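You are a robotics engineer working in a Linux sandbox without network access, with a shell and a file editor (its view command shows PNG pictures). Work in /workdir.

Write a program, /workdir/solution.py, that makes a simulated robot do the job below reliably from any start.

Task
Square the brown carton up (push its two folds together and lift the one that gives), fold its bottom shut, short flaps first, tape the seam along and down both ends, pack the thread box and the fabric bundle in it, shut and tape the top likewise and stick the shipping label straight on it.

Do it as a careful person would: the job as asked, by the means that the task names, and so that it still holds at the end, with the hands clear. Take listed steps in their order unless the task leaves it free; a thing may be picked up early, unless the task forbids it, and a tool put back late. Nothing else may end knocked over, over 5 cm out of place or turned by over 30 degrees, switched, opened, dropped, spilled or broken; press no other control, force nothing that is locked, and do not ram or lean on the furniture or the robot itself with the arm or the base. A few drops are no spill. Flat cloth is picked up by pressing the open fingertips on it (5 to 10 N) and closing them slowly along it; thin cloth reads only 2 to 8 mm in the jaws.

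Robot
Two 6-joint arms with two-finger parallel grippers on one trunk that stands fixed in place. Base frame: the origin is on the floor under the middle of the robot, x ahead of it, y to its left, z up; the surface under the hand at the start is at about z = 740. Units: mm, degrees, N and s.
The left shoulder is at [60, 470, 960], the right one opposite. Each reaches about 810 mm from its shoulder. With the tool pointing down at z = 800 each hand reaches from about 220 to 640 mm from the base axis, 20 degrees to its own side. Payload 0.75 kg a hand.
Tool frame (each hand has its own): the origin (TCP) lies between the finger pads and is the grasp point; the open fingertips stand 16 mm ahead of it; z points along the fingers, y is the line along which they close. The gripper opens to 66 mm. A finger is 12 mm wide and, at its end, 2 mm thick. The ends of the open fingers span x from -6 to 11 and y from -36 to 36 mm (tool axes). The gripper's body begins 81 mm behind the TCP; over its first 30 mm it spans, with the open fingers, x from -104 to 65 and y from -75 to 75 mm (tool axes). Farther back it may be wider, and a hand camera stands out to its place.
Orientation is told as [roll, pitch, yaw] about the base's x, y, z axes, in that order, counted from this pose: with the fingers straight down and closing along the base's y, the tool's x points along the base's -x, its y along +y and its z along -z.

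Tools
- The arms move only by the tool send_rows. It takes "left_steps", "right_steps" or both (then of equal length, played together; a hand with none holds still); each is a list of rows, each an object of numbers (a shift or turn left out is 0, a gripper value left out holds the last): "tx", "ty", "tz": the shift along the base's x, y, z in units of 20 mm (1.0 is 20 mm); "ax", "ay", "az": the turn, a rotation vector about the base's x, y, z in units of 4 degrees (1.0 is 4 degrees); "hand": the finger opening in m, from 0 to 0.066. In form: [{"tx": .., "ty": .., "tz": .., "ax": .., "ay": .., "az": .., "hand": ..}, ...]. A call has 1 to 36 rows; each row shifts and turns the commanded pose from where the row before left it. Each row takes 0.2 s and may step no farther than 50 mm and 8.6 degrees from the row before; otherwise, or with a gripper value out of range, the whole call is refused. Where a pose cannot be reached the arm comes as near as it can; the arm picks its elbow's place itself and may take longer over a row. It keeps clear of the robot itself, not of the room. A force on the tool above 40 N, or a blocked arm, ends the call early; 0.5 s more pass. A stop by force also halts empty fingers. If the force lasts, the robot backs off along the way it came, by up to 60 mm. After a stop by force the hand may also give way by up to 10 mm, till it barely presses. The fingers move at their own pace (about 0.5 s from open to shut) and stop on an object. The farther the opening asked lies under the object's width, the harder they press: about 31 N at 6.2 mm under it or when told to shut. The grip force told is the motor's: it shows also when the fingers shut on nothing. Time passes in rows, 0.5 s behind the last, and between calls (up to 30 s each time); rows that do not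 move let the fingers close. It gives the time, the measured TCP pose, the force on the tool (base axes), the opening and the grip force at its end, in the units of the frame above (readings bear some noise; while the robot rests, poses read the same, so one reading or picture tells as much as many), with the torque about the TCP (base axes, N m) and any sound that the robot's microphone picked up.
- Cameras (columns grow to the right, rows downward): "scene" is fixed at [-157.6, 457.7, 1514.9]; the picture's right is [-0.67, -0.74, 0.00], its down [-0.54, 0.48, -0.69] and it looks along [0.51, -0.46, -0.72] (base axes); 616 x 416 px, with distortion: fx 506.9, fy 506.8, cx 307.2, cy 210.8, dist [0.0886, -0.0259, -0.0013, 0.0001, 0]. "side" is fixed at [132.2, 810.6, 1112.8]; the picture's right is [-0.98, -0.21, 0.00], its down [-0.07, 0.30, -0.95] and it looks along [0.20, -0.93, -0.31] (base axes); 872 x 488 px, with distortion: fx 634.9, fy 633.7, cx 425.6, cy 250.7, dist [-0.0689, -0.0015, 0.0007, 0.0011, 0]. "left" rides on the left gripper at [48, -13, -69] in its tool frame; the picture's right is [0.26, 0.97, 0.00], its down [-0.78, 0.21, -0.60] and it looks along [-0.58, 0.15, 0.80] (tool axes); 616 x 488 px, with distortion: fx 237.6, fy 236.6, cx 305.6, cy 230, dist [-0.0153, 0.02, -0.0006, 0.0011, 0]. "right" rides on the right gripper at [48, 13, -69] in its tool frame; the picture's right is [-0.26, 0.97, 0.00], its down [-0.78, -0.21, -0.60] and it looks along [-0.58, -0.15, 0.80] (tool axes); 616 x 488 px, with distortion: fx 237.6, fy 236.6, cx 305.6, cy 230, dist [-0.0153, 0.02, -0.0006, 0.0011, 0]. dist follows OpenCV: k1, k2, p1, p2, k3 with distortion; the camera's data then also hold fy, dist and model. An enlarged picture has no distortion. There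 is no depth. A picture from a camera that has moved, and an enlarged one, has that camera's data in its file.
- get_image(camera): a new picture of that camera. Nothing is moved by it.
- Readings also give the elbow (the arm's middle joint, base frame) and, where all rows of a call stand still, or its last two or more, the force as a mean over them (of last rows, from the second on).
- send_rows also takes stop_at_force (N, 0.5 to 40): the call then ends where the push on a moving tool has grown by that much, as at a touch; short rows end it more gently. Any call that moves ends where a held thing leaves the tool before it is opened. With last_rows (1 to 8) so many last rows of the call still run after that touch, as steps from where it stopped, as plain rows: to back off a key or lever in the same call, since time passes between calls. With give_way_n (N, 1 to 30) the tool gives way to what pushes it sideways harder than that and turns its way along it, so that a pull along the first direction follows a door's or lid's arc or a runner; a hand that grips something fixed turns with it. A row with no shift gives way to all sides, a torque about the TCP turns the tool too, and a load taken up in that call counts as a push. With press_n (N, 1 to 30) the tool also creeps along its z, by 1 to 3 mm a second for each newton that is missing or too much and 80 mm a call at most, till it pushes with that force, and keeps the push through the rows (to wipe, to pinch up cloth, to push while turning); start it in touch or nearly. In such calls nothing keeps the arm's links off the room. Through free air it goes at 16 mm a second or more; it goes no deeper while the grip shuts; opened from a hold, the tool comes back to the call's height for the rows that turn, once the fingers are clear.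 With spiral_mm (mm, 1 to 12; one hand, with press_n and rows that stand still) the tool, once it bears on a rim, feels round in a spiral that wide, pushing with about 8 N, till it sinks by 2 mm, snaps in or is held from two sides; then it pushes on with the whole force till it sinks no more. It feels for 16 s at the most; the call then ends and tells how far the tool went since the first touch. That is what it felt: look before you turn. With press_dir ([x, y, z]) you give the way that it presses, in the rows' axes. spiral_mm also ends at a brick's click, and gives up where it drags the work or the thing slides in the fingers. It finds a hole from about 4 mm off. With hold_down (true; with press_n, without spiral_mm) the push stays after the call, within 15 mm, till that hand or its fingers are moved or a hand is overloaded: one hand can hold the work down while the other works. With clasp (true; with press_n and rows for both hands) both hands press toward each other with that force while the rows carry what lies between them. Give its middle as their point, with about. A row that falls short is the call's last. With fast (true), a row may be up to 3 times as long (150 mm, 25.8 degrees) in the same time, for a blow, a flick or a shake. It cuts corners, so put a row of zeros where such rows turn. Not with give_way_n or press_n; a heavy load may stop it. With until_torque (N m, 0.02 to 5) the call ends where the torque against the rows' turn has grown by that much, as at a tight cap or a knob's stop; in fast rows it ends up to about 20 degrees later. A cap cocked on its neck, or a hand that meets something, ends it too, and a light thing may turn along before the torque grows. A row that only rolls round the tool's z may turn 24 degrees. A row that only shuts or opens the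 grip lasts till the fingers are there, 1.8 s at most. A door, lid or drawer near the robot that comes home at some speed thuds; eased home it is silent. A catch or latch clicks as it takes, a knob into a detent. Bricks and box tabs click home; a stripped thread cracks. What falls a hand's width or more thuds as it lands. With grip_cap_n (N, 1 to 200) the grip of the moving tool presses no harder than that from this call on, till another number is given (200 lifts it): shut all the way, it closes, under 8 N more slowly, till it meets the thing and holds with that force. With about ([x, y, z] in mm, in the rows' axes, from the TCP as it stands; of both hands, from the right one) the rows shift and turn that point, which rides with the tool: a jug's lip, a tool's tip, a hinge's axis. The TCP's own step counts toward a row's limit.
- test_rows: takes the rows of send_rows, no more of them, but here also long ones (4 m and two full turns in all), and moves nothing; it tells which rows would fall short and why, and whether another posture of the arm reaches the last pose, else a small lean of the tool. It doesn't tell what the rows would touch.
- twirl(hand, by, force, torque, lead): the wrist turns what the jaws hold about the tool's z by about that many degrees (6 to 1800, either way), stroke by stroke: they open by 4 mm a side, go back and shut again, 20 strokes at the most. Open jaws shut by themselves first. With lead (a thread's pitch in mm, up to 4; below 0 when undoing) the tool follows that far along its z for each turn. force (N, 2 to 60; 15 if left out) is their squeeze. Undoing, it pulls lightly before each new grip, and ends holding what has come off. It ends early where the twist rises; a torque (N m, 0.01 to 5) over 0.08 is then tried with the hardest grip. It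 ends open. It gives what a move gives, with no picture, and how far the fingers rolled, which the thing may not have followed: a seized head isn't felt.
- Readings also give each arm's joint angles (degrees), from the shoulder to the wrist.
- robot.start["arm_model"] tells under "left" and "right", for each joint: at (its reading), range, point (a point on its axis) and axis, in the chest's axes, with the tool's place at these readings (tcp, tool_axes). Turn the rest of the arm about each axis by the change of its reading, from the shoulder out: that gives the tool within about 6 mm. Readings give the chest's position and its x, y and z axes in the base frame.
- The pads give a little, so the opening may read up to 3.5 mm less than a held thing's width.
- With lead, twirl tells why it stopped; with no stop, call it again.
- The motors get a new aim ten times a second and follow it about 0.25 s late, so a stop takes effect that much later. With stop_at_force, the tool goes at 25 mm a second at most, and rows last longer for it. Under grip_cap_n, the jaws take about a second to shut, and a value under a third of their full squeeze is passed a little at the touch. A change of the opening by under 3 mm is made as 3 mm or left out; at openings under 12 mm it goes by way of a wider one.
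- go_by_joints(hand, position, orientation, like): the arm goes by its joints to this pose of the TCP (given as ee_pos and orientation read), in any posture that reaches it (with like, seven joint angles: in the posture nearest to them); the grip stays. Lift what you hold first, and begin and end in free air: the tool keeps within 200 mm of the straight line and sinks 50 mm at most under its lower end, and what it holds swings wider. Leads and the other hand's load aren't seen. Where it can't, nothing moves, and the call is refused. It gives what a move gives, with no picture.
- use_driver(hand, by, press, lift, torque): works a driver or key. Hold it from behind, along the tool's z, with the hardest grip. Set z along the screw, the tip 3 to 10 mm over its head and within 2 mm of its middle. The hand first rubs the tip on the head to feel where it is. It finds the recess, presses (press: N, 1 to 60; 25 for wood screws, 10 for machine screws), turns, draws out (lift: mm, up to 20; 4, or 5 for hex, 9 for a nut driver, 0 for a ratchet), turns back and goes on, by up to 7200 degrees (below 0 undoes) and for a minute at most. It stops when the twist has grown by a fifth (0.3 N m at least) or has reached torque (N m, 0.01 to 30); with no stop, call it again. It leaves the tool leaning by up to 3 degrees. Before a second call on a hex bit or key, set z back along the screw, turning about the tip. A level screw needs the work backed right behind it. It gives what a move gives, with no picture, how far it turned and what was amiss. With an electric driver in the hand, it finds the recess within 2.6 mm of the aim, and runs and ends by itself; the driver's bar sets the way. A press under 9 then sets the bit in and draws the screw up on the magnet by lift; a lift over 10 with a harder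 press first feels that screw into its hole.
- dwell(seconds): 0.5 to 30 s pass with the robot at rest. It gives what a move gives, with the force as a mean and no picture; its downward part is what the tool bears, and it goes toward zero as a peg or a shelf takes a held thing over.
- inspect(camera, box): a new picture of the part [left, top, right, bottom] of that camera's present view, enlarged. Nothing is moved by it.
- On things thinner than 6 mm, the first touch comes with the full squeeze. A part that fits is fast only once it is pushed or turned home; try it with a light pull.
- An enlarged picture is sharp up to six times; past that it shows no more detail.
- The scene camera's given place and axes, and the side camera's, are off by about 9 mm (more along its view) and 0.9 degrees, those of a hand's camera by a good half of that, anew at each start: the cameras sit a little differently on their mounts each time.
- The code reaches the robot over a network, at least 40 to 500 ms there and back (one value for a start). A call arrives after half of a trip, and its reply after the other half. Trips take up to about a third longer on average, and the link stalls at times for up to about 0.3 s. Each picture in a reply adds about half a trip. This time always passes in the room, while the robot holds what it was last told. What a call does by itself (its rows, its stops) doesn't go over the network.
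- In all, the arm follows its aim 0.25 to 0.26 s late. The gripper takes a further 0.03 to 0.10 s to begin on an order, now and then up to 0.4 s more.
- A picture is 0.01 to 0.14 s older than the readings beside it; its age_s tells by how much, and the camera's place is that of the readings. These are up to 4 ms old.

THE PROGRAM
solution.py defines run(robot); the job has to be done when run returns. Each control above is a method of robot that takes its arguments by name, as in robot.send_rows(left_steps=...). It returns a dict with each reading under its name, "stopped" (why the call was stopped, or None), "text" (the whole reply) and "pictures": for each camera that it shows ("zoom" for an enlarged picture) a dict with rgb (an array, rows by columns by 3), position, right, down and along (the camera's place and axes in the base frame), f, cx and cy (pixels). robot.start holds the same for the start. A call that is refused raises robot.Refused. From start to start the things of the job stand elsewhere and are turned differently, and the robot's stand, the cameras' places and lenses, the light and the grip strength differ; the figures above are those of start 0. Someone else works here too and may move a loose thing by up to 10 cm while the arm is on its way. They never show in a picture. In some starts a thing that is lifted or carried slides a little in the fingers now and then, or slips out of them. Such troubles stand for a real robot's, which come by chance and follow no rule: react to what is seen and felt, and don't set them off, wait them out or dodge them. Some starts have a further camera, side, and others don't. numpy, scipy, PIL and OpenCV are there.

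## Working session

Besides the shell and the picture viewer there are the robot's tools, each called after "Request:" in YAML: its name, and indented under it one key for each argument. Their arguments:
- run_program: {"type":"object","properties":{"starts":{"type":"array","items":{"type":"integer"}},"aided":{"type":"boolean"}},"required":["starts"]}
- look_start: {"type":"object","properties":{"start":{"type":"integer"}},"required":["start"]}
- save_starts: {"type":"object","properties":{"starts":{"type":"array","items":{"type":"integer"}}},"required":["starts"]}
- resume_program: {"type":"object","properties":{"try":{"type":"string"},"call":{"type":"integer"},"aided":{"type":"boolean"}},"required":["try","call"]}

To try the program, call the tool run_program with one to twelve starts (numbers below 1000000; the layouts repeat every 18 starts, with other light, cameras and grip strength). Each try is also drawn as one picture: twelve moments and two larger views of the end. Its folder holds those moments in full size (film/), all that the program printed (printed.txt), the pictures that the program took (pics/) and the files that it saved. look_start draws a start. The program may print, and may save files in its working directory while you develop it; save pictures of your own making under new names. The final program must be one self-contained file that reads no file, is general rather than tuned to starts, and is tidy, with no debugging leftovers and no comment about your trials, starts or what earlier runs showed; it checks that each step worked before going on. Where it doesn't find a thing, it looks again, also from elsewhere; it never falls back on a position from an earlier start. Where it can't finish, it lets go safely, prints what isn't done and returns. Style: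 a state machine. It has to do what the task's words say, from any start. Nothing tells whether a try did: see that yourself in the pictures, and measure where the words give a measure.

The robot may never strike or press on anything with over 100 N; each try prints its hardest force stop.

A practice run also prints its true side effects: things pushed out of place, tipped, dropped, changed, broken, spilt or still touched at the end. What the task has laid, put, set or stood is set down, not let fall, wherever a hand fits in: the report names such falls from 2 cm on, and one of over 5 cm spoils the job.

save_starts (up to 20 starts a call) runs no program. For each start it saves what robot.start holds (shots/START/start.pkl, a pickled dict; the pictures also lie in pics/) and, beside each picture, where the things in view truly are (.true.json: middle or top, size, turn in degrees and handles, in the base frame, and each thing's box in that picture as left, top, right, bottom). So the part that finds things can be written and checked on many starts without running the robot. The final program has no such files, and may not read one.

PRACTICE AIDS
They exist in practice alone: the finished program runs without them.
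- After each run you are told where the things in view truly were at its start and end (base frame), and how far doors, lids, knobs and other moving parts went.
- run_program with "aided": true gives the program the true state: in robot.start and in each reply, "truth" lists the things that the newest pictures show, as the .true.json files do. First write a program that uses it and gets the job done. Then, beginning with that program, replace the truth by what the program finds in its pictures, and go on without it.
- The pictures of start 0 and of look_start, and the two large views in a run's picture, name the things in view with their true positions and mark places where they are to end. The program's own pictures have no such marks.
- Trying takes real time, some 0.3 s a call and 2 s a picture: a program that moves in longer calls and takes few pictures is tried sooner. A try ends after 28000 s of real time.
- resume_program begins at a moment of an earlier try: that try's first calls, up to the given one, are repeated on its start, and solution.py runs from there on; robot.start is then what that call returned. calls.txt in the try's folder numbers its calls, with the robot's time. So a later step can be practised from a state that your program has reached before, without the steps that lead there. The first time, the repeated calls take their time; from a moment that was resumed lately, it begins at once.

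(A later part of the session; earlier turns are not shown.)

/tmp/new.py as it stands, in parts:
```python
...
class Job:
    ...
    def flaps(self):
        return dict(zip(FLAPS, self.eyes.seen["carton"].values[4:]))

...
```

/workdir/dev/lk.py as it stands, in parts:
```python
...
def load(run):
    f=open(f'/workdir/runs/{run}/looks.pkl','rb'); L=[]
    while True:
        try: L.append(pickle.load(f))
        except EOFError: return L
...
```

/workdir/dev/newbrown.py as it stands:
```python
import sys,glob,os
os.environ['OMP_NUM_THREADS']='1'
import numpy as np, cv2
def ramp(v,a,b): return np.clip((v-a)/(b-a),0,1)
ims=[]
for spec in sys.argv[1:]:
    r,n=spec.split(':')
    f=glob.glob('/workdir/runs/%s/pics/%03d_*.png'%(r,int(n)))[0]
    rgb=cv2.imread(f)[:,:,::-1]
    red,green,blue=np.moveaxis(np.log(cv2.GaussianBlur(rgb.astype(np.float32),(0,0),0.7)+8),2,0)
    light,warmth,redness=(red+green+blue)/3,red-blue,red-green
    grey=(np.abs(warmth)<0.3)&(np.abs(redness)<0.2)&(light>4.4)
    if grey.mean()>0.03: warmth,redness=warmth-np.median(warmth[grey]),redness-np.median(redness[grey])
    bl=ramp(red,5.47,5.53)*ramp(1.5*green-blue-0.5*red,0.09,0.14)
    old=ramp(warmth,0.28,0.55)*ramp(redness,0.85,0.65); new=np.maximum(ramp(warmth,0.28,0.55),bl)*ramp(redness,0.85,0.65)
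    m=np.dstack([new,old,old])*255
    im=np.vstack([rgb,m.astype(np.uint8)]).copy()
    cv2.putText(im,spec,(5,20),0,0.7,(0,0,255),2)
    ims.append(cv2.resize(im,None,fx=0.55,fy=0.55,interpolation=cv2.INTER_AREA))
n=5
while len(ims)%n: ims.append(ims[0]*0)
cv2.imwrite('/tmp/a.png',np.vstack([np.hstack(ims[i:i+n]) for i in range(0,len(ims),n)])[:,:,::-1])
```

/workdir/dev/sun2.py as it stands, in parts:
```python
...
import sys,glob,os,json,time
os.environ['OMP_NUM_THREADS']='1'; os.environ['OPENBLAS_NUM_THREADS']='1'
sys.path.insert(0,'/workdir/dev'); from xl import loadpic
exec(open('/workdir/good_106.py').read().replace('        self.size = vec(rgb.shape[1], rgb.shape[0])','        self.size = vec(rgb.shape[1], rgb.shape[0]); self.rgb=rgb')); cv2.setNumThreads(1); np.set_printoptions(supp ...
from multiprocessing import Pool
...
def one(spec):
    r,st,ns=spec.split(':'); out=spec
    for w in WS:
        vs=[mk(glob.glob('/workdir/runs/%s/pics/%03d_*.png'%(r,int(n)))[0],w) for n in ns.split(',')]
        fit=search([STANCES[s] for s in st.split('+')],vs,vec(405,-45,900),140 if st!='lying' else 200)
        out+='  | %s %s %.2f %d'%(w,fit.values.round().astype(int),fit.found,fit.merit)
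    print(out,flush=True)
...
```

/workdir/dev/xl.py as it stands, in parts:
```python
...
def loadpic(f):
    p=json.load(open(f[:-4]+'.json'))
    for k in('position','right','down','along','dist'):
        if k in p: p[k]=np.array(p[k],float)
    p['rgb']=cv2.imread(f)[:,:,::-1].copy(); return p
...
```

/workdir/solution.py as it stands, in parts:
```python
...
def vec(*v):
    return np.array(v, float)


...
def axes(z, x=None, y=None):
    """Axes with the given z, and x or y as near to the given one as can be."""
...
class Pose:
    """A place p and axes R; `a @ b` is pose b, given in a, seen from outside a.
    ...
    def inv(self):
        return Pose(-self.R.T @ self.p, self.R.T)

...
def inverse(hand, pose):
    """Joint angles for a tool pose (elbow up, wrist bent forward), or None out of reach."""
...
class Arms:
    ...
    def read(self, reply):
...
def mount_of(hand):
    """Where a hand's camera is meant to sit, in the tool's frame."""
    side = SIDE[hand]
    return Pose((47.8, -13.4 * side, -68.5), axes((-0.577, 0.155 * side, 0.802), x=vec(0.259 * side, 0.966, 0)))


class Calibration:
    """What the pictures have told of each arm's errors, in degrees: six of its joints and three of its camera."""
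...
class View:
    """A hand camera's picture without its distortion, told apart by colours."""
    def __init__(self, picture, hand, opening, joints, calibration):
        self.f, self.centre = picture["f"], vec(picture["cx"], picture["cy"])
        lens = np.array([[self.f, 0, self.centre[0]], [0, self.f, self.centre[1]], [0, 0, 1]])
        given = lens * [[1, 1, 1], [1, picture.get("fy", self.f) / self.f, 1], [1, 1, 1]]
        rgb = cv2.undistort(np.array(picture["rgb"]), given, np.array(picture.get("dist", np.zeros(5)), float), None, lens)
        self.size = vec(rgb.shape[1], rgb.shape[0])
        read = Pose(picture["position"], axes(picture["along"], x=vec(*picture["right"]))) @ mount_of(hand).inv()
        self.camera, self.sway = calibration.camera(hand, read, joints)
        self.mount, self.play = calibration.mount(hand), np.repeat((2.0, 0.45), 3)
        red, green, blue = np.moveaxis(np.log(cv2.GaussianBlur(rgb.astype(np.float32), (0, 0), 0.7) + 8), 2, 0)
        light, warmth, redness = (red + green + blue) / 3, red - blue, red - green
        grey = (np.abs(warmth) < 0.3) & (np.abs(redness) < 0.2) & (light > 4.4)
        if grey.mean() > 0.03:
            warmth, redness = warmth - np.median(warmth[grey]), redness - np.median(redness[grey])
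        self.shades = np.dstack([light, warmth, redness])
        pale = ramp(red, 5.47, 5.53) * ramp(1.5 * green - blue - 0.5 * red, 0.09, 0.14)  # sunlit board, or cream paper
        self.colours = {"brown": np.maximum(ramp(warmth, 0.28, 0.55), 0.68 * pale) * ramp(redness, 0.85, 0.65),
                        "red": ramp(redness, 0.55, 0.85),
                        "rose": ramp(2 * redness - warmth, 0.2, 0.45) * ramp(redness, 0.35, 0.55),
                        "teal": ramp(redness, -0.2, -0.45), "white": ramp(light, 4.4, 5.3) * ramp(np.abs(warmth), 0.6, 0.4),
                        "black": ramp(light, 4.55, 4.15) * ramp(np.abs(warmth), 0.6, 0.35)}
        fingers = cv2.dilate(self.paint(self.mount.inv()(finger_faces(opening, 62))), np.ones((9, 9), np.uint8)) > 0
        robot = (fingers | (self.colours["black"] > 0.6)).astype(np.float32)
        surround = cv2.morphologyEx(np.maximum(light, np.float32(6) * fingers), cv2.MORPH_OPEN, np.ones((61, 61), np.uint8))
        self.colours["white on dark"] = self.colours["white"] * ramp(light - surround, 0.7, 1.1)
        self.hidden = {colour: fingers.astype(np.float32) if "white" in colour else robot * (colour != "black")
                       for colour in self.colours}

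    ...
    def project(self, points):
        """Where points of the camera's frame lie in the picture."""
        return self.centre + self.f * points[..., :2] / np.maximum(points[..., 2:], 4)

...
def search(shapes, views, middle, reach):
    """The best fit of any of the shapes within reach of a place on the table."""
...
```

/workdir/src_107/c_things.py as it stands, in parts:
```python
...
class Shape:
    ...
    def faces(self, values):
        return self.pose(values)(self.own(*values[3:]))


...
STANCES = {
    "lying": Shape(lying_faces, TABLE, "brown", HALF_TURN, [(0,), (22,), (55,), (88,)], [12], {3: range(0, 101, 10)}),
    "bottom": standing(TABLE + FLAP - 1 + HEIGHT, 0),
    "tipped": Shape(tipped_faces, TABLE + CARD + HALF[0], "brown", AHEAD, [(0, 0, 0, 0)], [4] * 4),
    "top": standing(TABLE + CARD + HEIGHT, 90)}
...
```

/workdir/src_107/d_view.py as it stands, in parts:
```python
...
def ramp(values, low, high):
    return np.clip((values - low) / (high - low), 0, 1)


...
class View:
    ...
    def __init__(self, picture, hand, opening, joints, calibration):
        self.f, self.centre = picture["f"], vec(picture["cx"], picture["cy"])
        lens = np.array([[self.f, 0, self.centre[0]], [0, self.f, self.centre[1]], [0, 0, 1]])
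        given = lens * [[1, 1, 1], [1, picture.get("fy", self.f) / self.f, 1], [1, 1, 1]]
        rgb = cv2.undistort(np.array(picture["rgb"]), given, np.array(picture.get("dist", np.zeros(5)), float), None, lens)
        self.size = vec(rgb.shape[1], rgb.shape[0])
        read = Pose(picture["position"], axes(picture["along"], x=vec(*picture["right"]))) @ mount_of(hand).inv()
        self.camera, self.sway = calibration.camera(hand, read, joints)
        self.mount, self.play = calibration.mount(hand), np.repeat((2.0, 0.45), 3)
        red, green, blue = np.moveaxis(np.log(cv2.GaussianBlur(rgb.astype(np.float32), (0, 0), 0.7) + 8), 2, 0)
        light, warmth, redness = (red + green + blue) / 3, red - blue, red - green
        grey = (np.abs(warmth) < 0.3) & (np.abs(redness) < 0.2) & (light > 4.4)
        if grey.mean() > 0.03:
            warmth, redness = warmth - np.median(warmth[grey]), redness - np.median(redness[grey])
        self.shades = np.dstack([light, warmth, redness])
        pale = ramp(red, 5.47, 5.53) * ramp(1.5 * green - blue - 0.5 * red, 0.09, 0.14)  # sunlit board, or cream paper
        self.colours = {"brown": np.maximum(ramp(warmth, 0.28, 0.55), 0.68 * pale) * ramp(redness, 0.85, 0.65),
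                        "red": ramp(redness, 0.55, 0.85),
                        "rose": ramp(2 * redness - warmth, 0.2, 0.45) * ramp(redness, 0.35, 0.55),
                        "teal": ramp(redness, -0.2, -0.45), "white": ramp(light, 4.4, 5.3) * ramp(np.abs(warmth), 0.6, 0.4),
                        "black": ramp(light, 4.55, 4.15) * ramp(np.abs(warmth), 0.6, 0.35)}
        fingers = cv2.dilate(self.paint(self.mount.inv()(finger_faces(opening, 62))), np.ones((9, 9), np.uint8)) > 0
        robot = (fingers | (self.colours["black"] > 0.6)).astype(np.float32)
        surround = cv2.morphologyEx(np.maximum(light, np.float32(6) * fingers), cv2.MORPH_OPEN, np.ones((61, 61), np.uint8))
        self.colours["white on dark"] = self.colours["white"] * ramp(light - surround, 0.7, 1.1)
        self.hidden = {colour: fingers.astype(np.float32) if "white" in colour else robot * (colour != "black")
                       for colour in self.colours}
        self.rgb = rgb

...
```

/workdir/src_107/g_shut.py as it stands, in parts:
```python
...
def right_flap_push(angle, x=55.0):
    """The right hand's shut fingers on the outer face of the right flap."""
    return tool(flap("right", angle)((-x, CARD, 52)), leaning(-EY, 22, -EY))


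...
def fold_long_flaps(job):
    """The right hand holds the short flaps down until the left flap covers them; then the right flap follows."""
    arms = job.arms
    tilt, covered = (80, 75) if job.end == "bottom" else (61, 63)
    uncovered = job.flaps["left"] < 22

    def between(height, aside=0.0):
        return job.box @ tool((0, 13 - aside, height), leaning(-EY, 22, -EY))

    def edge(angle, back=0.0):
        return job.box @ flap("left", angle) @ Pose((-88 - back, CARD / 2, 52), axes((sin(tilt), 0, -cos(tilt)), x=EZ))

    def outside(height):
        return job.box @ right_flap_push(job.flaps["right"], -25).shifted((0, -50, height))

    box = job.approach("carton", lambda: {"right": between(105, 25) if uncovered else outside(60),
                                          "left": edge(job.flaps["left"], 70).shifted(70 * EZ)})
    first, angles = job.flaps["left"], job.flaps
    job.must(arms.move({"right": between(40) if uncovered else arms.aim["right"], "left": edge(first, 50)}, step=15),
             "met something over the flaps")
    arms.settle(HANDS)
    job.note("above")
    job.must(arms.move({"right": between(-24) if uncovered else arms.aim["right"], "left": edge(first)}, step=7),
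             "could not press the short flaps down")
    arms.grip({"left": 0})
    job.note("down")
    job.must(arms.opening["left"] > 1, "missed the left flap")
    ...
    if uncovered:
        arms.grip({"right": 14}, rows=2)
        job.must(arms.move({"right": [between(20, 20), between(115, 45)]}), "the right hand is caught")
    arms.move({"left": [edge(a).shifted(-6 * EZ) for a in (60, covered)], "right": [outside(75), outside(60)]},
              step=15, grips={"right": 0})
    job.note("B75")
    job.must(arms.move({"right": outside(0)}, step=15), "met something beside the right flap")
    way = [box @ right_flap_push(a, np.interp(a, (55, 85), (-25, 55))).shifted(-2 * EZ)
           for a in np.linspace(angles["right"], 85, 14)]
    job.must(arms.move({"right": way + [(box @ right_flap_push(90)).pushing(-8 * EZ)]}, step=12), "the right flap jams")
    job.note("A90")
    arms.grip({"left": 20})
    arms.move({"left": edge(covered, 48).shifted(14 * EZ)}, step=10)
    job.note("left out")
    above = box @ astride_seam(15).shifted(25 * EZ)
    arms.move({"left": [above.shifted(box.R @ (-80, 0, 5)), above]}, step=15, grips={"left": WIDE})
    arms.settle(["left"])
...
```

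```bash
cd /workdir && cp solution.py good_107.py; python3 dev/ends.py '107_start2[56][0-57-9]*' ; cp /tmp/a.png /tmp/e1.png; python3 dev/ends.py '107_start256' ; cp /tmp/a.png /tmp/e2.png; python3 - <<'EOF'
import glob,json,os
s=[]
for f in sorted(glob.glob('/workdir/runs/107_start266/pics/*.json')):
    n=int(os.path.basename(f)[:3])
    if n==0 or n>520: continue
    p=json.load(open(f))['position']; s.append('%d%s(%d,%d,%d)'%(n,os.path.basename(f)[4],*p))
print(' '.join(s))
EOF
grep -n "def line_up_gun" -B45 -A45 src/h_tape.py; grep -n "def gun_faces" -A14 src/c_things.py
```

```text
4l(218,142,1183) 5r(218,-169,1182) 9l(175,341,1221) 11r(173,-346,1175) 15l(312,101,853) 16r(369,-142,857) 25l(220,145,1181) 26r(218,-178,1184) 29l(392,216,836) 30r(414,-328,838) 54l(218,143,1181) 55r(217,-179,1185) 58l(393,215,834) 59r(410,-327,838) 85l(219,143,1180) 86r(215,-178,1183) 89l(395,222,837) 90r(415,-318,837) 112l(220,142,1180) 113r(215,-178,1182) 117l(358,150,849) 118r(368,-239,872) 144l(220,142,1179) 145r(215,-177,1182) 147l(182,65,876) 148r(192,-222,881) 158l(220,142,1179) 159r(215,-177,1181) 163l(456,114,1062) 164r(297,27,1107) 177l(220,144,1178) 178r(215,-177,1180) 181l(303,74,1106) 182r(465,-163,1075) 194l(219,142,1180) 195r(216,-175,1182) 198r(348,-126,1081) 199l(244,155,1086) 221r(216,-176,1183) 223r(283,-392,1054) 225r(471,-372,912) 232r(467,-376,1074) 236r(386,-141,1187) 238l(339,-19,1006) 240l(339,-19,1006) 242l(339,-19,1006) 260l(339,-18,1006) 262l(339,-18,1006) 275r(184,-45,1152) 298l(220,144,1181) 299r(216,-174,1180) 302r(519,-277,1051) 304l(346,149,882) 305r(221,-191,882) 314l(218,141,1178) 315r(217,-176,1181) 317l(241,91,856) 318r(222,-122,862) 328l(218,142,1180) 329r(218,-176,1182) 332r(382,-111,1008) 333l(214,75,1043) 345l(218,142,1179) 346r(217,-176,1179) 348l(333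,57,992) 349r(380,-112,1032) 360l(219,142,1178) 361r(219,-175,1179) 365l(174,340,1146) 367l(336,360,1025) 370l(496,250,900) 378r(218,-176,1179) 388l(219,141,1178) 389r(216,-175,1179) 392r(175,-347,1145) 394r(296,-482,1025) 397r(429,-503,898) 403l(217,143,1180) 413l(218,142,1177) 414r(219,-175,1180) 417l(326,79,1040) 418r(474,-156,1004) 427l(219,143,1178) 428r(217,-174,1177) 430r(364,-115,1007) 431l(292,159,1029) 450r(215,-173,1178) 453r(280,-396,1052) 455r(477,-368,909) 463r(473,-367,1072) 468r(407,-128,1110) 481l(219,143,1178) 482r(217,-173,1179) 486l(355,-19,1008) 487r(417,-152,979) 493r(217,-172,1177) 496r(287,-394,1053) 499r(473,-364,907) 505r(471,-365,1072) 511r(410,-124,1110)
107-    def go(self, *stations, step=5, steer=(0, 0, 0)):
108-        """Goes through the stations. What the roller then lags along the axes to steer is made up on the next way."""
109-        arms, box = self.arms, self.box
110-        right = [rolling(self.job.gun_hold, box, x, z, tilt, push=push) for x, z, tilt, *push in stations]
111-        left = [self.holding.pushing(self.holding.push[:3] - 0.6 * along * (abs(along) > 2) * box.R[:, 0])
112-                for *_, along, _ in stations]
113-        self.job.must(arms.move({"left": left, "right": right}, step=step, spin=3), "the tape gun was stopped on the carton")
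114-        wanted = gun_at(box, *stations[-1][:3])
115-        self.gun = arms.at["right"] @ right[-1].inv() @ wanted
116-        self.lag = (wanted(ROLLER) - self.gun(ROLLER)) @ box.R
117-        arms.drives["right"].bias.p += box.R @ (0.85 * np.clip(self.lag, -14, 14) * steer)
118-
119-    def reach(self, station, steer, step=5):
120-        """Goes to a station and corrects the roller's place there."""
121-        for _ in range(3):
122-            self.go(station, step=step, steer=steer)
123-            if np.abs(self.lag * steer).max() < 3:
124-                return
125-
126-    def roll(self, x, tilt=-15):
127-        """Rolls along the seam."""
128-        self.go((x, ROLLER_RADIUS, tilt, -1, -ROLLING_PUSH), step=8, steer=(0.7, 1, 0))
129-
130-    def stick(self, x, z, tilt, way):
131-        """Presses on an end wall harder and harder till the tape is heard; gives the push with which to roll on."""
132-        self.arms.sounds.clear()
133-        for push in (5, 6, 7, 8):
134-            self.go((x, z, tilt, push * way, 0), steer=(0, 0.5, 0.5))
135-            if "rip" in self.arms.sounds or self.lag[0] * way < -16:
136-                break
137-        return (push + 1.5) * way
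138-
139-    def look(self, axes=(1, 1, 1)):
140-        """Corrects the carton's place by where the roller is seen on it. Gives the error, or None if it isn't seen."""
141-        error = self.job.eyes.gun_error(self.box, self.gun)
142-        if error is not None:
143-            self.box = self.box.shifted(-self.box.R @ (error * axes))
144-        return error
145-
146-    def listen(self, where):
147-        """The tape rips as it is laid, and snaps if it parts."""
148-        self.job.must("rip" in self.arms.sounds and "snap" not in self.arms.sounds, "the tape did not stick " + where)
149-        self.arms.sounds.clear()
150-
151-
152:def line_up_gun(job):
153-    """Holds the roller over the seam in sight of the left camera, until it is seen where it is meant to be."""
154-    arms = job.arms
155-    roller = job.roller = Roller(job)
156-    job.strip_sounded_right[job.end] = False
157-    arms.swing({"right": gun_aloft(job)[1]})
158-    arms.swing({"right": rolling(job.gun_hold, job.box, 75, 55, -15, -140)})
159-    job.must(arms.move({"right": rolling(job.gun_hold, job.box, 65, 40, -15)}, step=15), "met something over the carton")
160-    arms.settle(["right"])
161-    job.gun_hold = job.eyes.gun_hold()
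162-    for attempt in range(4):
163-        roller.reach((roller.nearest + 14, 26, -15, 0, 0), (1, 1, 1), step=8)
164-        error = roller.look()
165-        job.note("hover")
166-        if error is not None and np.abs(error).max() < 5 + 2 * attempt:
167-            return tape_far_half
168-    raise Trouble("the roller is not seen over the seam")
169-
170-
171-def tape_far_half(job):
172-    """Starts the strip on the far end, and rolls it up and along the seam as far as the left fingers."""
173-    arms, roller, end = job.arms, job.roller, SEAM_END
174-    roller.go((end + 16, 26, -13, 0, 0), (end + 16, -FAR_LEG, -11, 0, 0), step=12)
175-    arms.settle(["right"])
176-    roller.reach((end + 8, -FAR_LEG, -11, 0, 0), (0, 1, 1))
177-    job.note("ready")
178-    roller.go((end, -FAR_LEG, -11, 0, 0))
179-    push = roller.stick(end, -FAR_LEG, -11, -1)
180-    job.note("on far")
181-    roller.go((end, -26, -12, push, 0), steer=(0, 1, 1))
182-    roller.reach((end, -10, -13, push, 0), (0, 1, 1))
183-    job.note("far top")
184-    roller.listen("to the far end")
185-    roller.go((end + 5, -6, -15, 0, 0), (end + 5, 24, -15, 0, 0), step=10)
186-    arms.settle(["right"])
187-    roller.reach((93, 22, -15, 0, 0), (1, 1, 1), step=10)
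188-    job.note("over")
189-    roller.go((93, ROLLER_RADIUS, -15, 0, -5), steer=(1, 1, 0))
190-    job.must(roller.lag[2] < 12, "the roller missed the top")
191-    roller.box = roller.box.shifted(-0.7 * roller.lag[2] * EZ)
192-    roller.reach((93, ROLLER_RADIUS, -15, 0, -ROLLING_PUSH), (1, 1, 0))
193-    job.note("on top")
194-    roller.roll(72)
195-    for x in (roller.nearest + 22, roller.nearest):
196-        roller.roll(x)
197-        roller.look((0.5, 1, 0))
63:def gun_faces():
64-    """The gun's red parts: its handle and the hub of its roll."""
65-    handle = box_faces((-153, -27, -16), (-23, -7, 14))
66-    return np.vstack([handle[:, [0, 1, 2, 3] + [3] * 16], [HUB + [36 * rz(angle) @ EX for angle in range(0, 360, 18)]]])
67-
68-
69-def web_faces():
70-    """The tape where it comes to the gun's roller and runs round it."""
71-    path = [ROLLER[:2] + (ROLLER_RADIUS + 1) * vec(cos(a), sin(a)) for a in np.linspace(-145, 40, 8)]
72-    path.insert(0, path[0] + (-23, 33))
73-    return np.array([[(*a, -24), (*a, 24), (*b, 24), (*b, -24)] for a, b in zip(path, path[1:])])
74-
75-
76-def label_faces():
77-    return box_faces((*-LABEL / 2, 0), (*LABEL / 2, 0))[4:]
```

View /tmp/e1.png

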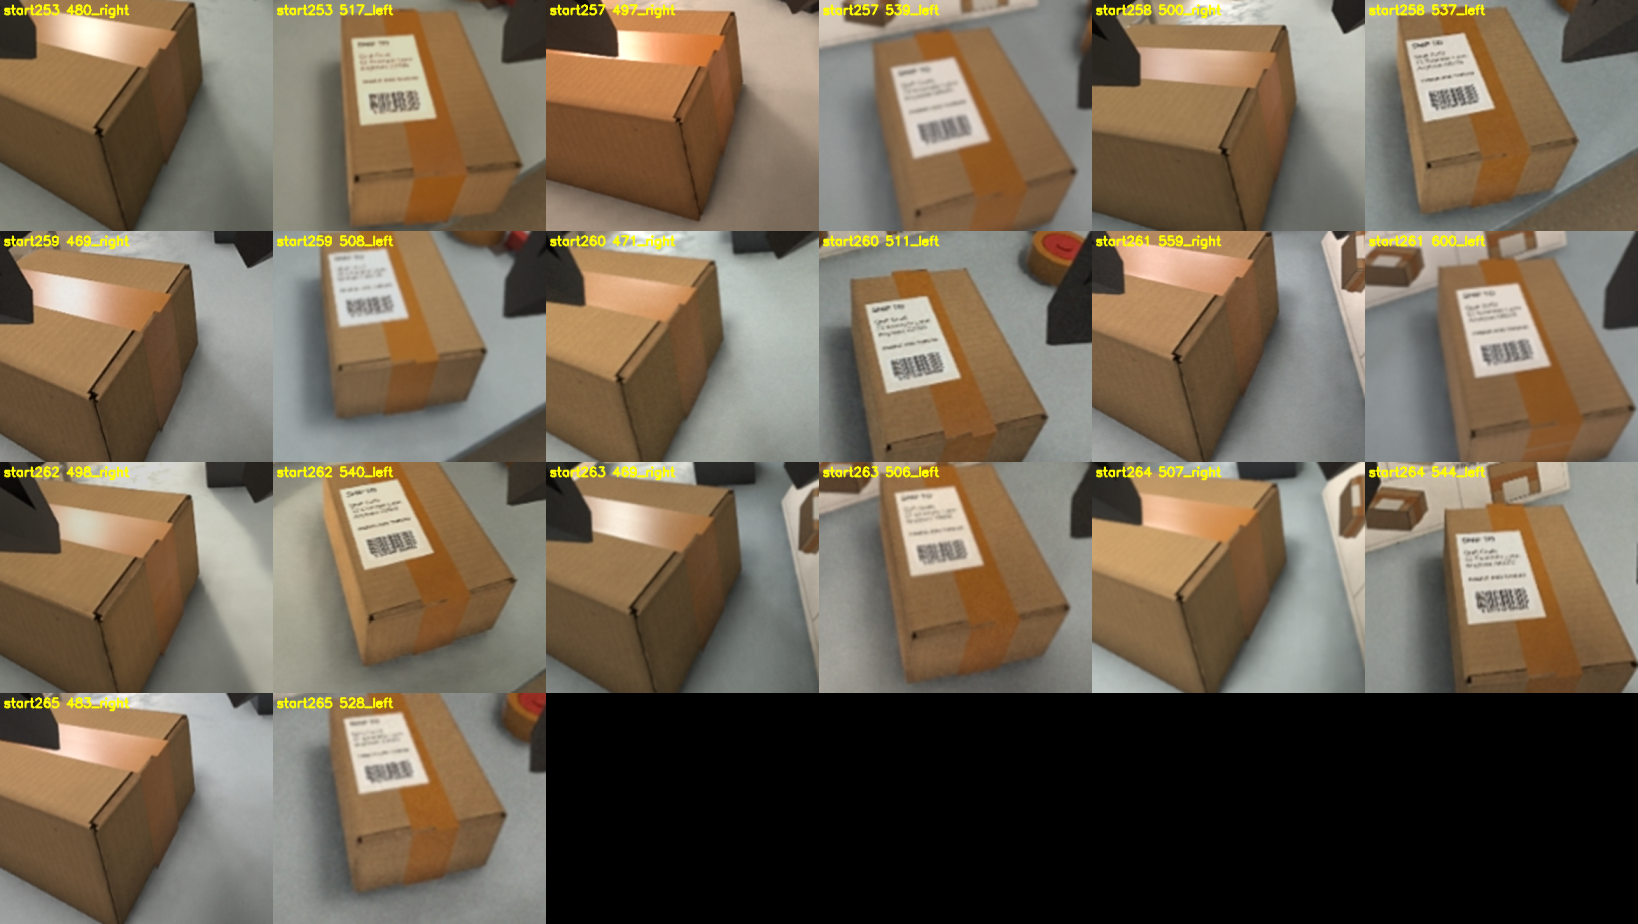

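View /workdir/runs/107_start266/film.png

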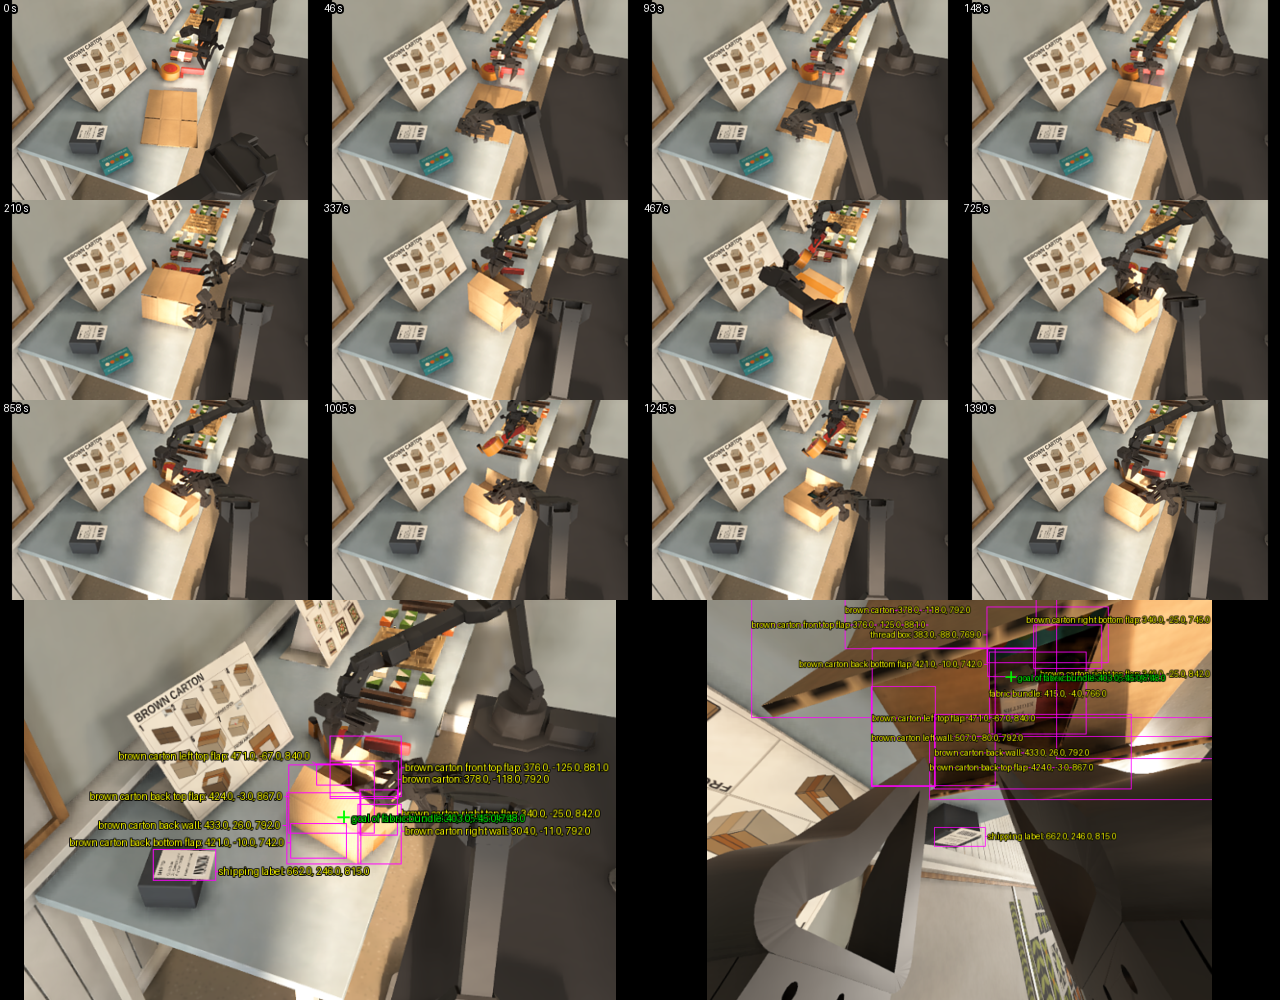

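```bash
cd /workdir && cat > /tmp/m.py <<'EOF'
import sys,glob,os; os.environ['OMP_NUM_THREADS']='1'; os.environ['OPENBLAS_NUM_THREADS']='1'; sys.path.insert(0,'/workdir/dev'); from xl import loadpic
exec(open(sys.argv[1]).read().replace('        self.size = vec(rgb.shape[1], rgb.shape[0])','        self.size = vec(rgb.shape[1], rgb.shape[0]); self.rgb=rgb')); cv2.setNumThreads(1); np.set_printoptions(suppress=True,linewidth=200)
from multiprocessing import Pool
def mk(f):
    hand=f[:-4].split('_')[-1]; p=loadpic(f); read=Pose(p['position'],axes(p['along'],x=vec(*p['right'])))@mount_of(hand).inv()
    return View(p,hand,66,inverse(hand,read),Calibration())
def one(spec):
    r,st,ns=spec.split(':'); vs=[mk(glob.glob('/workdir/runs/%s/pics/%03d_*.png'%(r,int(n)))[0]) for n in ns.split(',')]
    fit=search([STANCES[st]],vs,vec(405,-45,900),140); print(spec,fit.values.round(),round(fit.found,2),round(fit.merit),flush=True); ims=[]
    for v,c in zip(vs,fit.cameras):
        im=v.rgb.copy(); m=np.dstack([v.colours['brown']*255]*3).astype(np.uint8)
        for f in v.project(c.inv()(fit.shape.faces(fit.values))): cv2.polylines(m,[f.round().astype(np.int32)],True,(0,90,255),1)
        ims.append(np.vstack([im[20:270,150:430],m[20:270,150:430]]))
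    return ims
ims=sum(Pool(2).map(one,sys.argv[2:],1),[]); cv2.imwrite('/tmp/a.png',np.hstack(ims[:7])[:,:,::-1])
EOF
python3 /tmp/m.py solution.py 107_start266:top:413,414 107_start266:top:427,428 107_start266:top:450 107_start266:top:481,482; sed -n 95,120p src/c_things.py
```

```text
107_start266:top:413,414 [419. -46. -23.  87. -21. -31.   2.  -1.] 0.88 375
107_start266:top:427,428 [431. -35. -25.  90. -20.  89.  71.  49.] 0.76 242
107_start266:top:450 [409. -54. -17.  89.  88. -37.  86.  92.] 0.8 138
107_start266:top:481,482 [410. -47. -20.  89.  53.  93.  86.  79.] 0.89 281

class Shape:
    """A thing that stands on the table, told by values: its x, y and yaw, then the angles of its hinges.

    own(*angles) gives its faces in its own frame, which is at this height. It is looked for at these yaws, where the
    picture shows its cue (its colour, if it has no other). The angles are mostly near one of the usual sets, by about
    their spreads; those with a range may be anywhere in it.
    """

    def __init__(self, own, height, colour, yaws=HALF_TURN, usual=((),), spreads=(), ranges=(), cue=None):
        self.own, self.height, self.colour, self.yaws, self.usual = own, height, colour, yaws, usual
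        self.spreads, self.ranges, self.cue = vec(20, 20, 10, *spreads), dict(ranges), cue or colour

    def pose(self, values):
        return flat_pose(*values[:3], self.height)

    def faces(self, values):
        return self.pose(values)(self.own(*values[3:]))


def standing(height, lower):
    usual = [(90, 0, 0, 0, 0), (90, -22, -32, -5, -5), (90, -22, -32, 76, 76), (90, 53, 53, 80, 80), (90, 90, 90, 90, 90)]
    return Shape(lambda wall, *flaps: carton_faces(wall, flaps, lower), height, "brown", HALF_TURN, usual,
                 (3, 10, 10, 10, 10), dict.fromkeys(range(4, 8), range(-42, 91, 6)))
```

View /tmp/a.png

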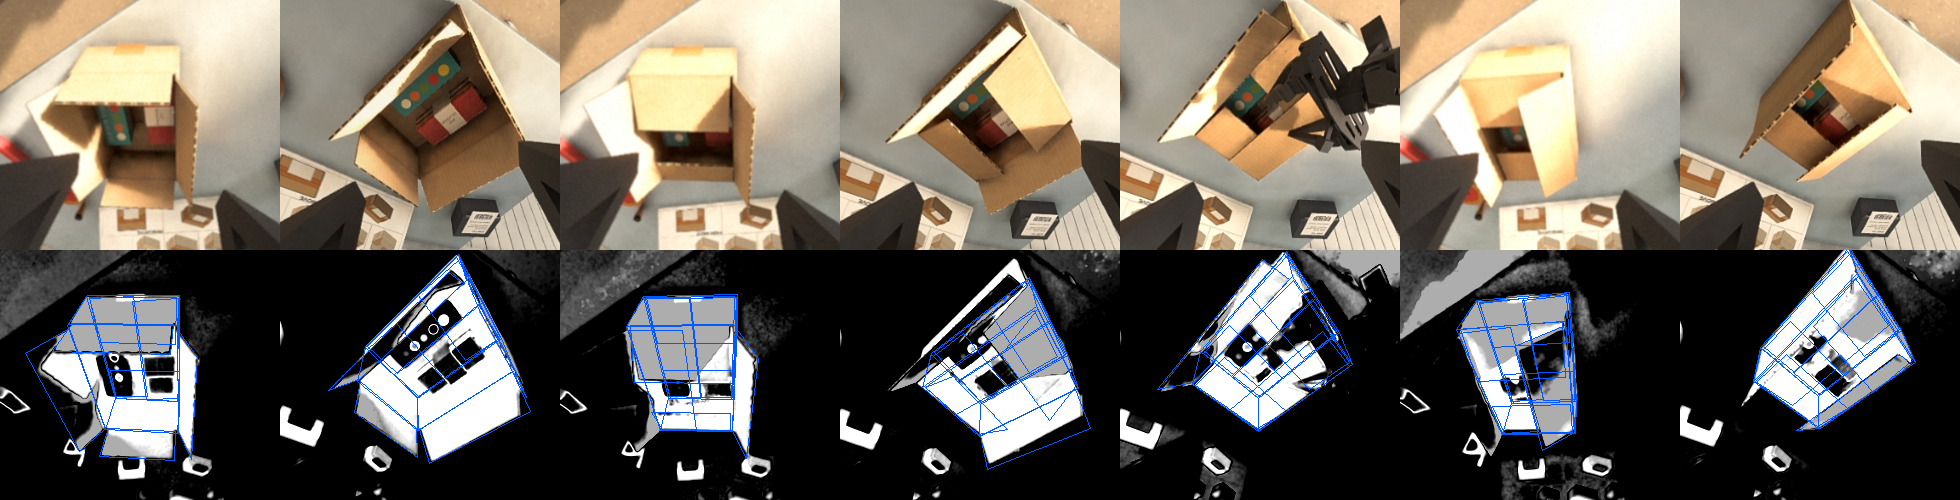

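View /tmp/e2.png

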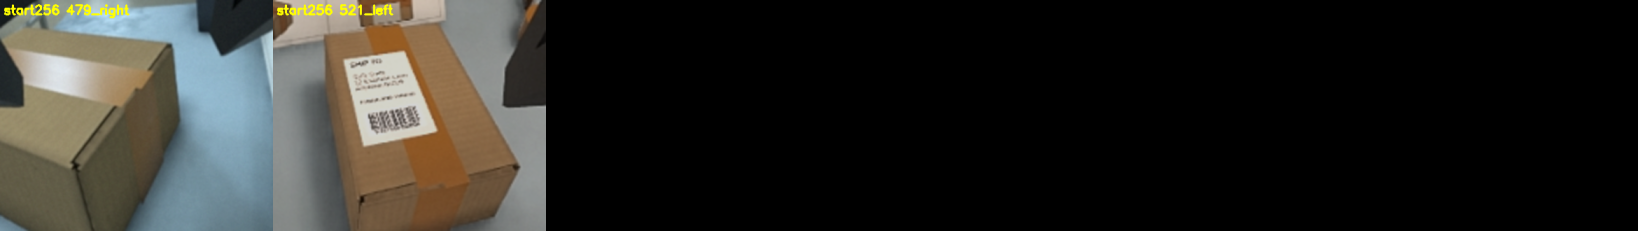

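```bash
cd /workdir && python3 - <<'EOF'
import sys; sys.path.insert(0,'/workdir/dev'); from sub import sub
sub('d_view.py','''        self.colours = {"brown": np.maximum(ramp(warmth, 0.28, 0.55), 0.68 * pale) * ramp(redness, 0.85, 0.65),
''','''        burnt_out = ramp(np.minimum(red, green), 5.52, 5.55)
        perhaps_brown = np.maximum(0.68 * pale, 0.55 * burnt_out)
        self.colours = {"brown": np.maximum(ramp(warmth, 0.28, 0.55), perhaps_brown) * ramp(redness, 0.85, 0.65),
''')
sub('g_shut.py','''    uncovered = job.flaps["left"] < 22
''','''    uncovered = job.flaps["left"] < 22

    def widest():
        return min(job.flaps["right"], -32)
''')
sub('g_shut.py','''right_flap_push(job.flaps["right"], -25)''','''right_flap_push(widest(), -25)''')
sub('g_shut.py','''    first, angles = job.flaps["left"], job.flaps
''','''    first = job.flaps["left"]
''')
sub('g_shut.py','''np.linspace(angles["right"], 85, 14)''','''np.linspace(widest(), 85, 14)''')
EOF
grep -n "angles" src/g_shut.py; python3 dev/build.py /tmp/new.py; python3 /tmp/m.py /tmp/new.py 107_start266:top:427,428 107_start266:top:450 107_start266:top:481,482 107_start266:top:413,414 107_start266:top:345,346 107_start266:top:360,361 107_start266:bottom:194,195 107_start266:bottom:298,299 106_start266:bottom:180 106_start266:bottom:211,213
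python3 - <<'EOF'
import glob,cv2,numpy as np,os
from multiprocessing import Pool
fs=[f for f in glob.glob('/workdir/runs/10[2-7]_start*/pics/*_[lr]*.png') if '266' not in f.split('/')[3]][::5]
out=[]
for f in fs:
    im=cv2.imread(f)[::4,::4]; out.append((int((im[...,1:].min(axis=2)>247).sum()*16),f.split('/')[3],os.path.basename(f)))
out.sort(reverse=True); seen={}
for n,r,b in out: seen.setdefault(r,[]).append((n,b[:5]))
print(len(fs))
for r in list(seen)[:10]: print(r,seen[r][:4])
EOF
```

```text
2123 lines; longest 125
107_start266:top:450 [408. -54. -17.  88.  88. -35.  86.  90.] 0.91 178
107_start266:top:427,428 [416. -49. -24.  88. -21. -29.  70.  71.] 0.96 408
107_start266:top:481,482 [413. -53. -20.  88.  53.  -7.  89.  85.] 0.97 370
107_start266:top:413,414 [419. -44. -23.  88. -21. -29.   2.   0.] 0.94 424
107_start266:top:345,346 [428. -43. -11.  89.  -0.  -1.   2.   3.] 0.92 458
107_start266:top:360,361 [422. -44. -23.  87. -21. -31.   2.  -1.] 0.89 516
107_start266:bottom:194,195 [396. -51. -23.  91. -21. -32.  76.  79.] 0.91 541
107_start266:bottom:298,299 [398. -57. -24.  93.  87.  86.  80.  86.] 0.9 519
106_start266:bottom:180 [374. -60. -19.  88.  92.  91.  86.  24.] 0.8 219
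106_start266:bottom:211,213 [393. -56. -19.  87.  43. -27.  87.  89.] 0.84 453
832
106_start242 [(23440, '315_r'), (17632, '000_r'), (9584, '348_r'), (6768, '354_r')]
103_start229 [(22624, '302_l'), (15248, '039_l'), (14848, '590_l'), (14032, '283_l')]
107_start262 [(20752, '273_r'), (9488, '353_r'), (8464, '136_r'), (8336, '092_r')]
104_start248 [(19184, '774_r'), (9776, '317_r'), (9600, '677_l'), (9424, '280_l')]
104_start247 [(15584, '378_r'), (7296, '246_r'), (3872, '354_l'), (3728, '087_r')]
103_start230 [(15376, '664_l'), (12384, '574_l'), (8848, '403_l'), (8160, '313_l')]
105_start248 [(15232, '183_l'), (10336, '542_r'), (9728, '006_l'), (8624, '380_l')]
106_start252 [(13840, '173_r'), (12560, '400_r'), (10448, '289_r'), (10128, '015_r')]
102_start225 [(13760, '139_l'), (12704, '286_l'), (11904, '003_l'), (7632, '269_r')]
103_start232 [(13552, '471_l'), (11216, '280_l'), (8992, '402_r'), (5760, '301_l')]
```

View /tmp/a.png

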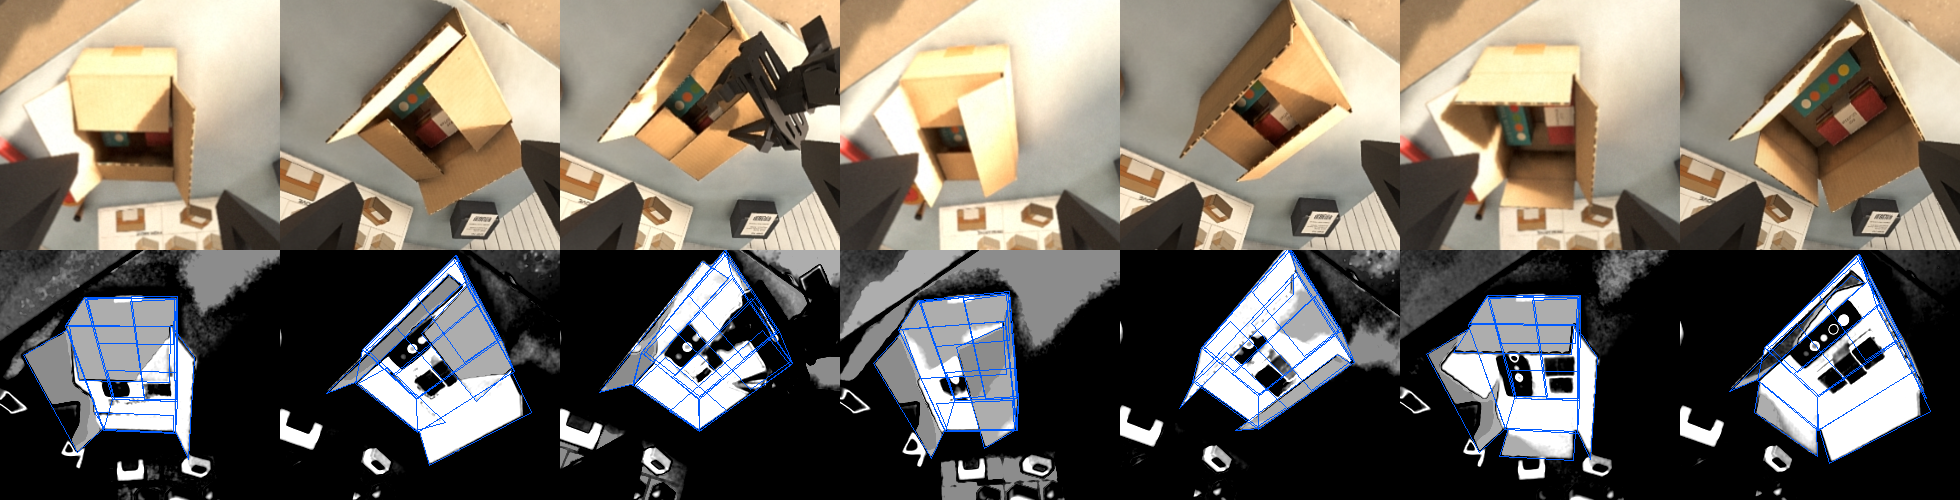

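```bash
cd /workdir && cat > /tmp/reg.py <<'EOF'
import sys,glob,os,json; os.environ['OMP_NUM_THREADS']='1'; os.environ['OPENBLAS_NUM_THREADS']='1'; sys.path.insert(0,'/workdir/dev'); from xl import loadpic
import cv2,numpy as np
from multiprocessing import Pool
cv2.setNumThreads(1); np.set_printoptions(suppress=True,linewidth=200)
def load(p):
    g={}; exec(open(p).read(),g); return g
O,N=load('/workdir/good_107.py'),load('/tmp/new.py')
def mk(g,f):
    hand=f[:-4].split('_')[-1]; p=loadpic(f); read=g['Pose'](p['position'],g['axes'](p['along'],x=g['vec'](*p['right'])))@g['mount_of'](hand).inv()
    return g['View'](p,hand,66,g['inverse'](hand,read),g['Calibration']())
pairs=[]
for r in ('106_start242','103_start229','107_start262','104_start248','104_start247','103_start230','106_start252','102_start225','103_start232','102_start228','106_start251'):
    P=[(f[:-5]+'.png',json.load(open(f))['position']) for f in sorted(glob.glob('/workdir/runs/%s/pics/*.json'%r)) if '/000_' not in f]
    Q=[]; late=False
    for (a,p),(b,q) in zip(P,P[1:]):
        if 'left' in a and 'right' in b and abs(p[2]-1181)<10 and abs(q[2]-1181)<10 and abs(p[0]-218)<12:
            n=sum(int((cv2.imread(f)[60:300:3,150:450:3,1:].min(axis=2)>245).sum()*9) for f in (a,b)); Q.append((n,a,b))
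    pairs+=sorted(Q,reverse=True)[:3]
def one(t):
    n,a,b=t; vs=[mk(O,a),mk(O,b)]; k=int(os.path.basename(a)[:3])
    sts=('lying','bottom') if k<110 else ('bottom','tipped','top')
    fo=O['search']([O['STANCES'][s] for s in sts],vs,np.array([420,-25,900.]),140); st=next(s for s in sts if O['STANCES'][s] is fo.shape)
    fn=N['search']([N['STANCES'][st]],[mk(N,a),mk(N,b)],np.array([420,-25,900.]),140)
    print(a.split('/')[3],k,n,st,fo.values.round().astype(int),'%.2f'%fo.found,'diff',(fn.values-fo.values).round().astype(int),'%.2f'%fn.found,flush=True)
Pool(2).map(one,pairs,1)
EOF
time timeout 280 python3 /tmp/reg.py; sed -i 's/new=np.maximum(ramp(warmth,0.28,0.55),bl)/new=np.maximum(ramp(warmth,0.28,0.55),np.maximum(0.68*bl,0.55*ramp(np.minimum(red,green),5.52,5.55)))/' dev/newbrown.py; python3 dev/newbrown.py 106_start242:315 106_start242:348 103_start229:302 103_start229:39 107_start262:273 107_start262:92 104_start247:378 105_start248:183 106_start252:173 102_start225:139
```

```text
106_start242 540 12384 top [429 -40 -16  89  85  84  90  90] 0.89 diff [  3   3   0   0   0  -1 -42  -7] 0.96
106_start242 314 18234 top [414 -31 -24  88 -24 -29   0  -1] 0.95 diff [ 0 -1  0  0  0  1  0  0] 0.95
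106_start242 294 6606 top [399 -37  -5  88  -1   2   2   2] 0.95 diff [0 0 0 0 0 0 0 0] 0.95
103_start229 617 16416 top [426 -54 -24  88  87  85  48  81] 0.97 diff [ 0 -1  0  0  1  1 42 10] 0.98
103_start229 25 12312 lying [449  37  -1   2] 0.98 diff [ 2 -2  0  0] 0.98
103_start229 579 10575 top [430 -57 -24  88  86  85  90  91] 0.98 diff [ -4   2   0   0   1   0 -41 -10] 0.96
107_start262 528 11043 top [429 -57 -18  87  87  82  85  86] 0.98 diff [-7  3  0  0  1  2  0 -5] 0.98
107_start262 270 9495 bottom [386 -62 -23  92  85  83  81  89] 0.96 diff [ 1  0  0  0  0  0 11  0] 0.95
107_start262 300 9135 top [406 -38  -4  87   0  -4   2   1] 0.95 diff [0 0 0 0 0 0 0 0] 0.95
104_start248 993 9819 top [449 -36 -14  88  88  84  49  81] 0.97 diff [0 0 0 0 1 2 0 0] 0.97
104_start248 982 8784 top [442 -37 -16  88  88  85  90  91] 0.98 diff [0 0 0 0 0 0 0 0] 0.98
104_start248 588 6687 top [435 -50 -18  88  88  85  90  92] 0.98 diff [0 0 0 0 0 0 0 0] 0.98
104_start247 481 6669 top [428 -37 -22  88  88  85  86  81] 0.98 diff [-2  0  0  0 -1  0  0  0] 0.97
104_start247 254 3888 tipped [471 -38  -9   2  -1  -3   1] 0.90 diff [-3  5  2  0  1  0  1] 0.89
104_start247 349 3582 top [422 -43 -26  87 -20 -33  69  70] 0.97 diff [0 0 0 0 0 0 0 0] 0.97
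103_start230 636 13104 top [420 -32 -19  89  86  88  84  83] 0.97 diff [  0  -3  -1   0   0  -2 -37  -2] 0.96
103_start230 500 12960 top [422 -35 -20  89  86  87  47  82] 0.96 diff [ 1 -1  0  0 -1 -1  0  0] 0.96
103_start230 664 11475 top [421 -45 -19  89  86  85  90  82] 0.90 diff [  0   4   0   0  -2  -2 -44  -2] 0.89
106_start252 599 10413 top [411 -43 -20  88  87  82  90  90] 0.94 diff [0 0 0 0 0 0 0 0] 0.94
106_start252 611 6660 top [475 -44 -20  88  92  24  66  79] 0.92 diff [ 0  1  0  0 -1  0  2  0] 0.93
106_start252 566 6237 top [414 -41 -19  88  86  83  90  91] 0.95 diff [0 0 0 0 0 0 0 0] 0.95
102_start225 268 12807 top [397 -26  -1  88  -3  -1   0   5] 0.89 diff [0 0 0 0 0 0 0 0] 0.89
102_start225 286 12204 top [413 -35 -23  88 -24 -33   0   0] 0.89 diff [0 0 0 0 0 0 0 0] 0.89
102_start225 489 11925 top [403 -33 -19  88  89  84  90  82] 0.95 diff [ 5  0  0  0 -1  0  0  0] 0.95
103_start232 58 6291 lying [383   3   0  21] 0.98 diff [0 0 0 0] 0.98
103_start232 501 6363 top [446 -45 -13  88  87  84  90  91] 0.98 diff [-2  0  0  0  1 -2 -4 -7] 0.98
103_start232 492 5769 top [431 -51 -19  88  91  84  49  80] 0.96 diff [-4 -1 -1  0  2  2 41  1] 0.97
102_start228 510 2718 top [442 -49 -15  88  86  80  48  81] 0.93 diff [ 1 -1  0  0  0  5  0  0] 0.93
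102_start228 498 1467 top [426 -54 -21  88  87  83  48  80] 0.94 diff [-2  2  0  0 -1  0 34  0] 0.94
102_start228 26 666 lying [381  15  -2   2] 0.98 diff [0 0 0 0] 0.98
106_start251 23 3258 lying [430  13   0   3] 0.98 diff [0 0 0 0] 0.98
106_start251 102 3321 bottom [385  -5 -90  89   0   1  -5  -5] 0.94 diff [0 0 0 0 0 0 0 0] 0.94
106_start251 285 2709 top [405 -40  -2  88  -3  -4   0   0] 0.95 diff [0 0 0 0 0 0 0 0] 0.95
real	2m17.703s
user	4m19.783s
sys	0m1.644s
```

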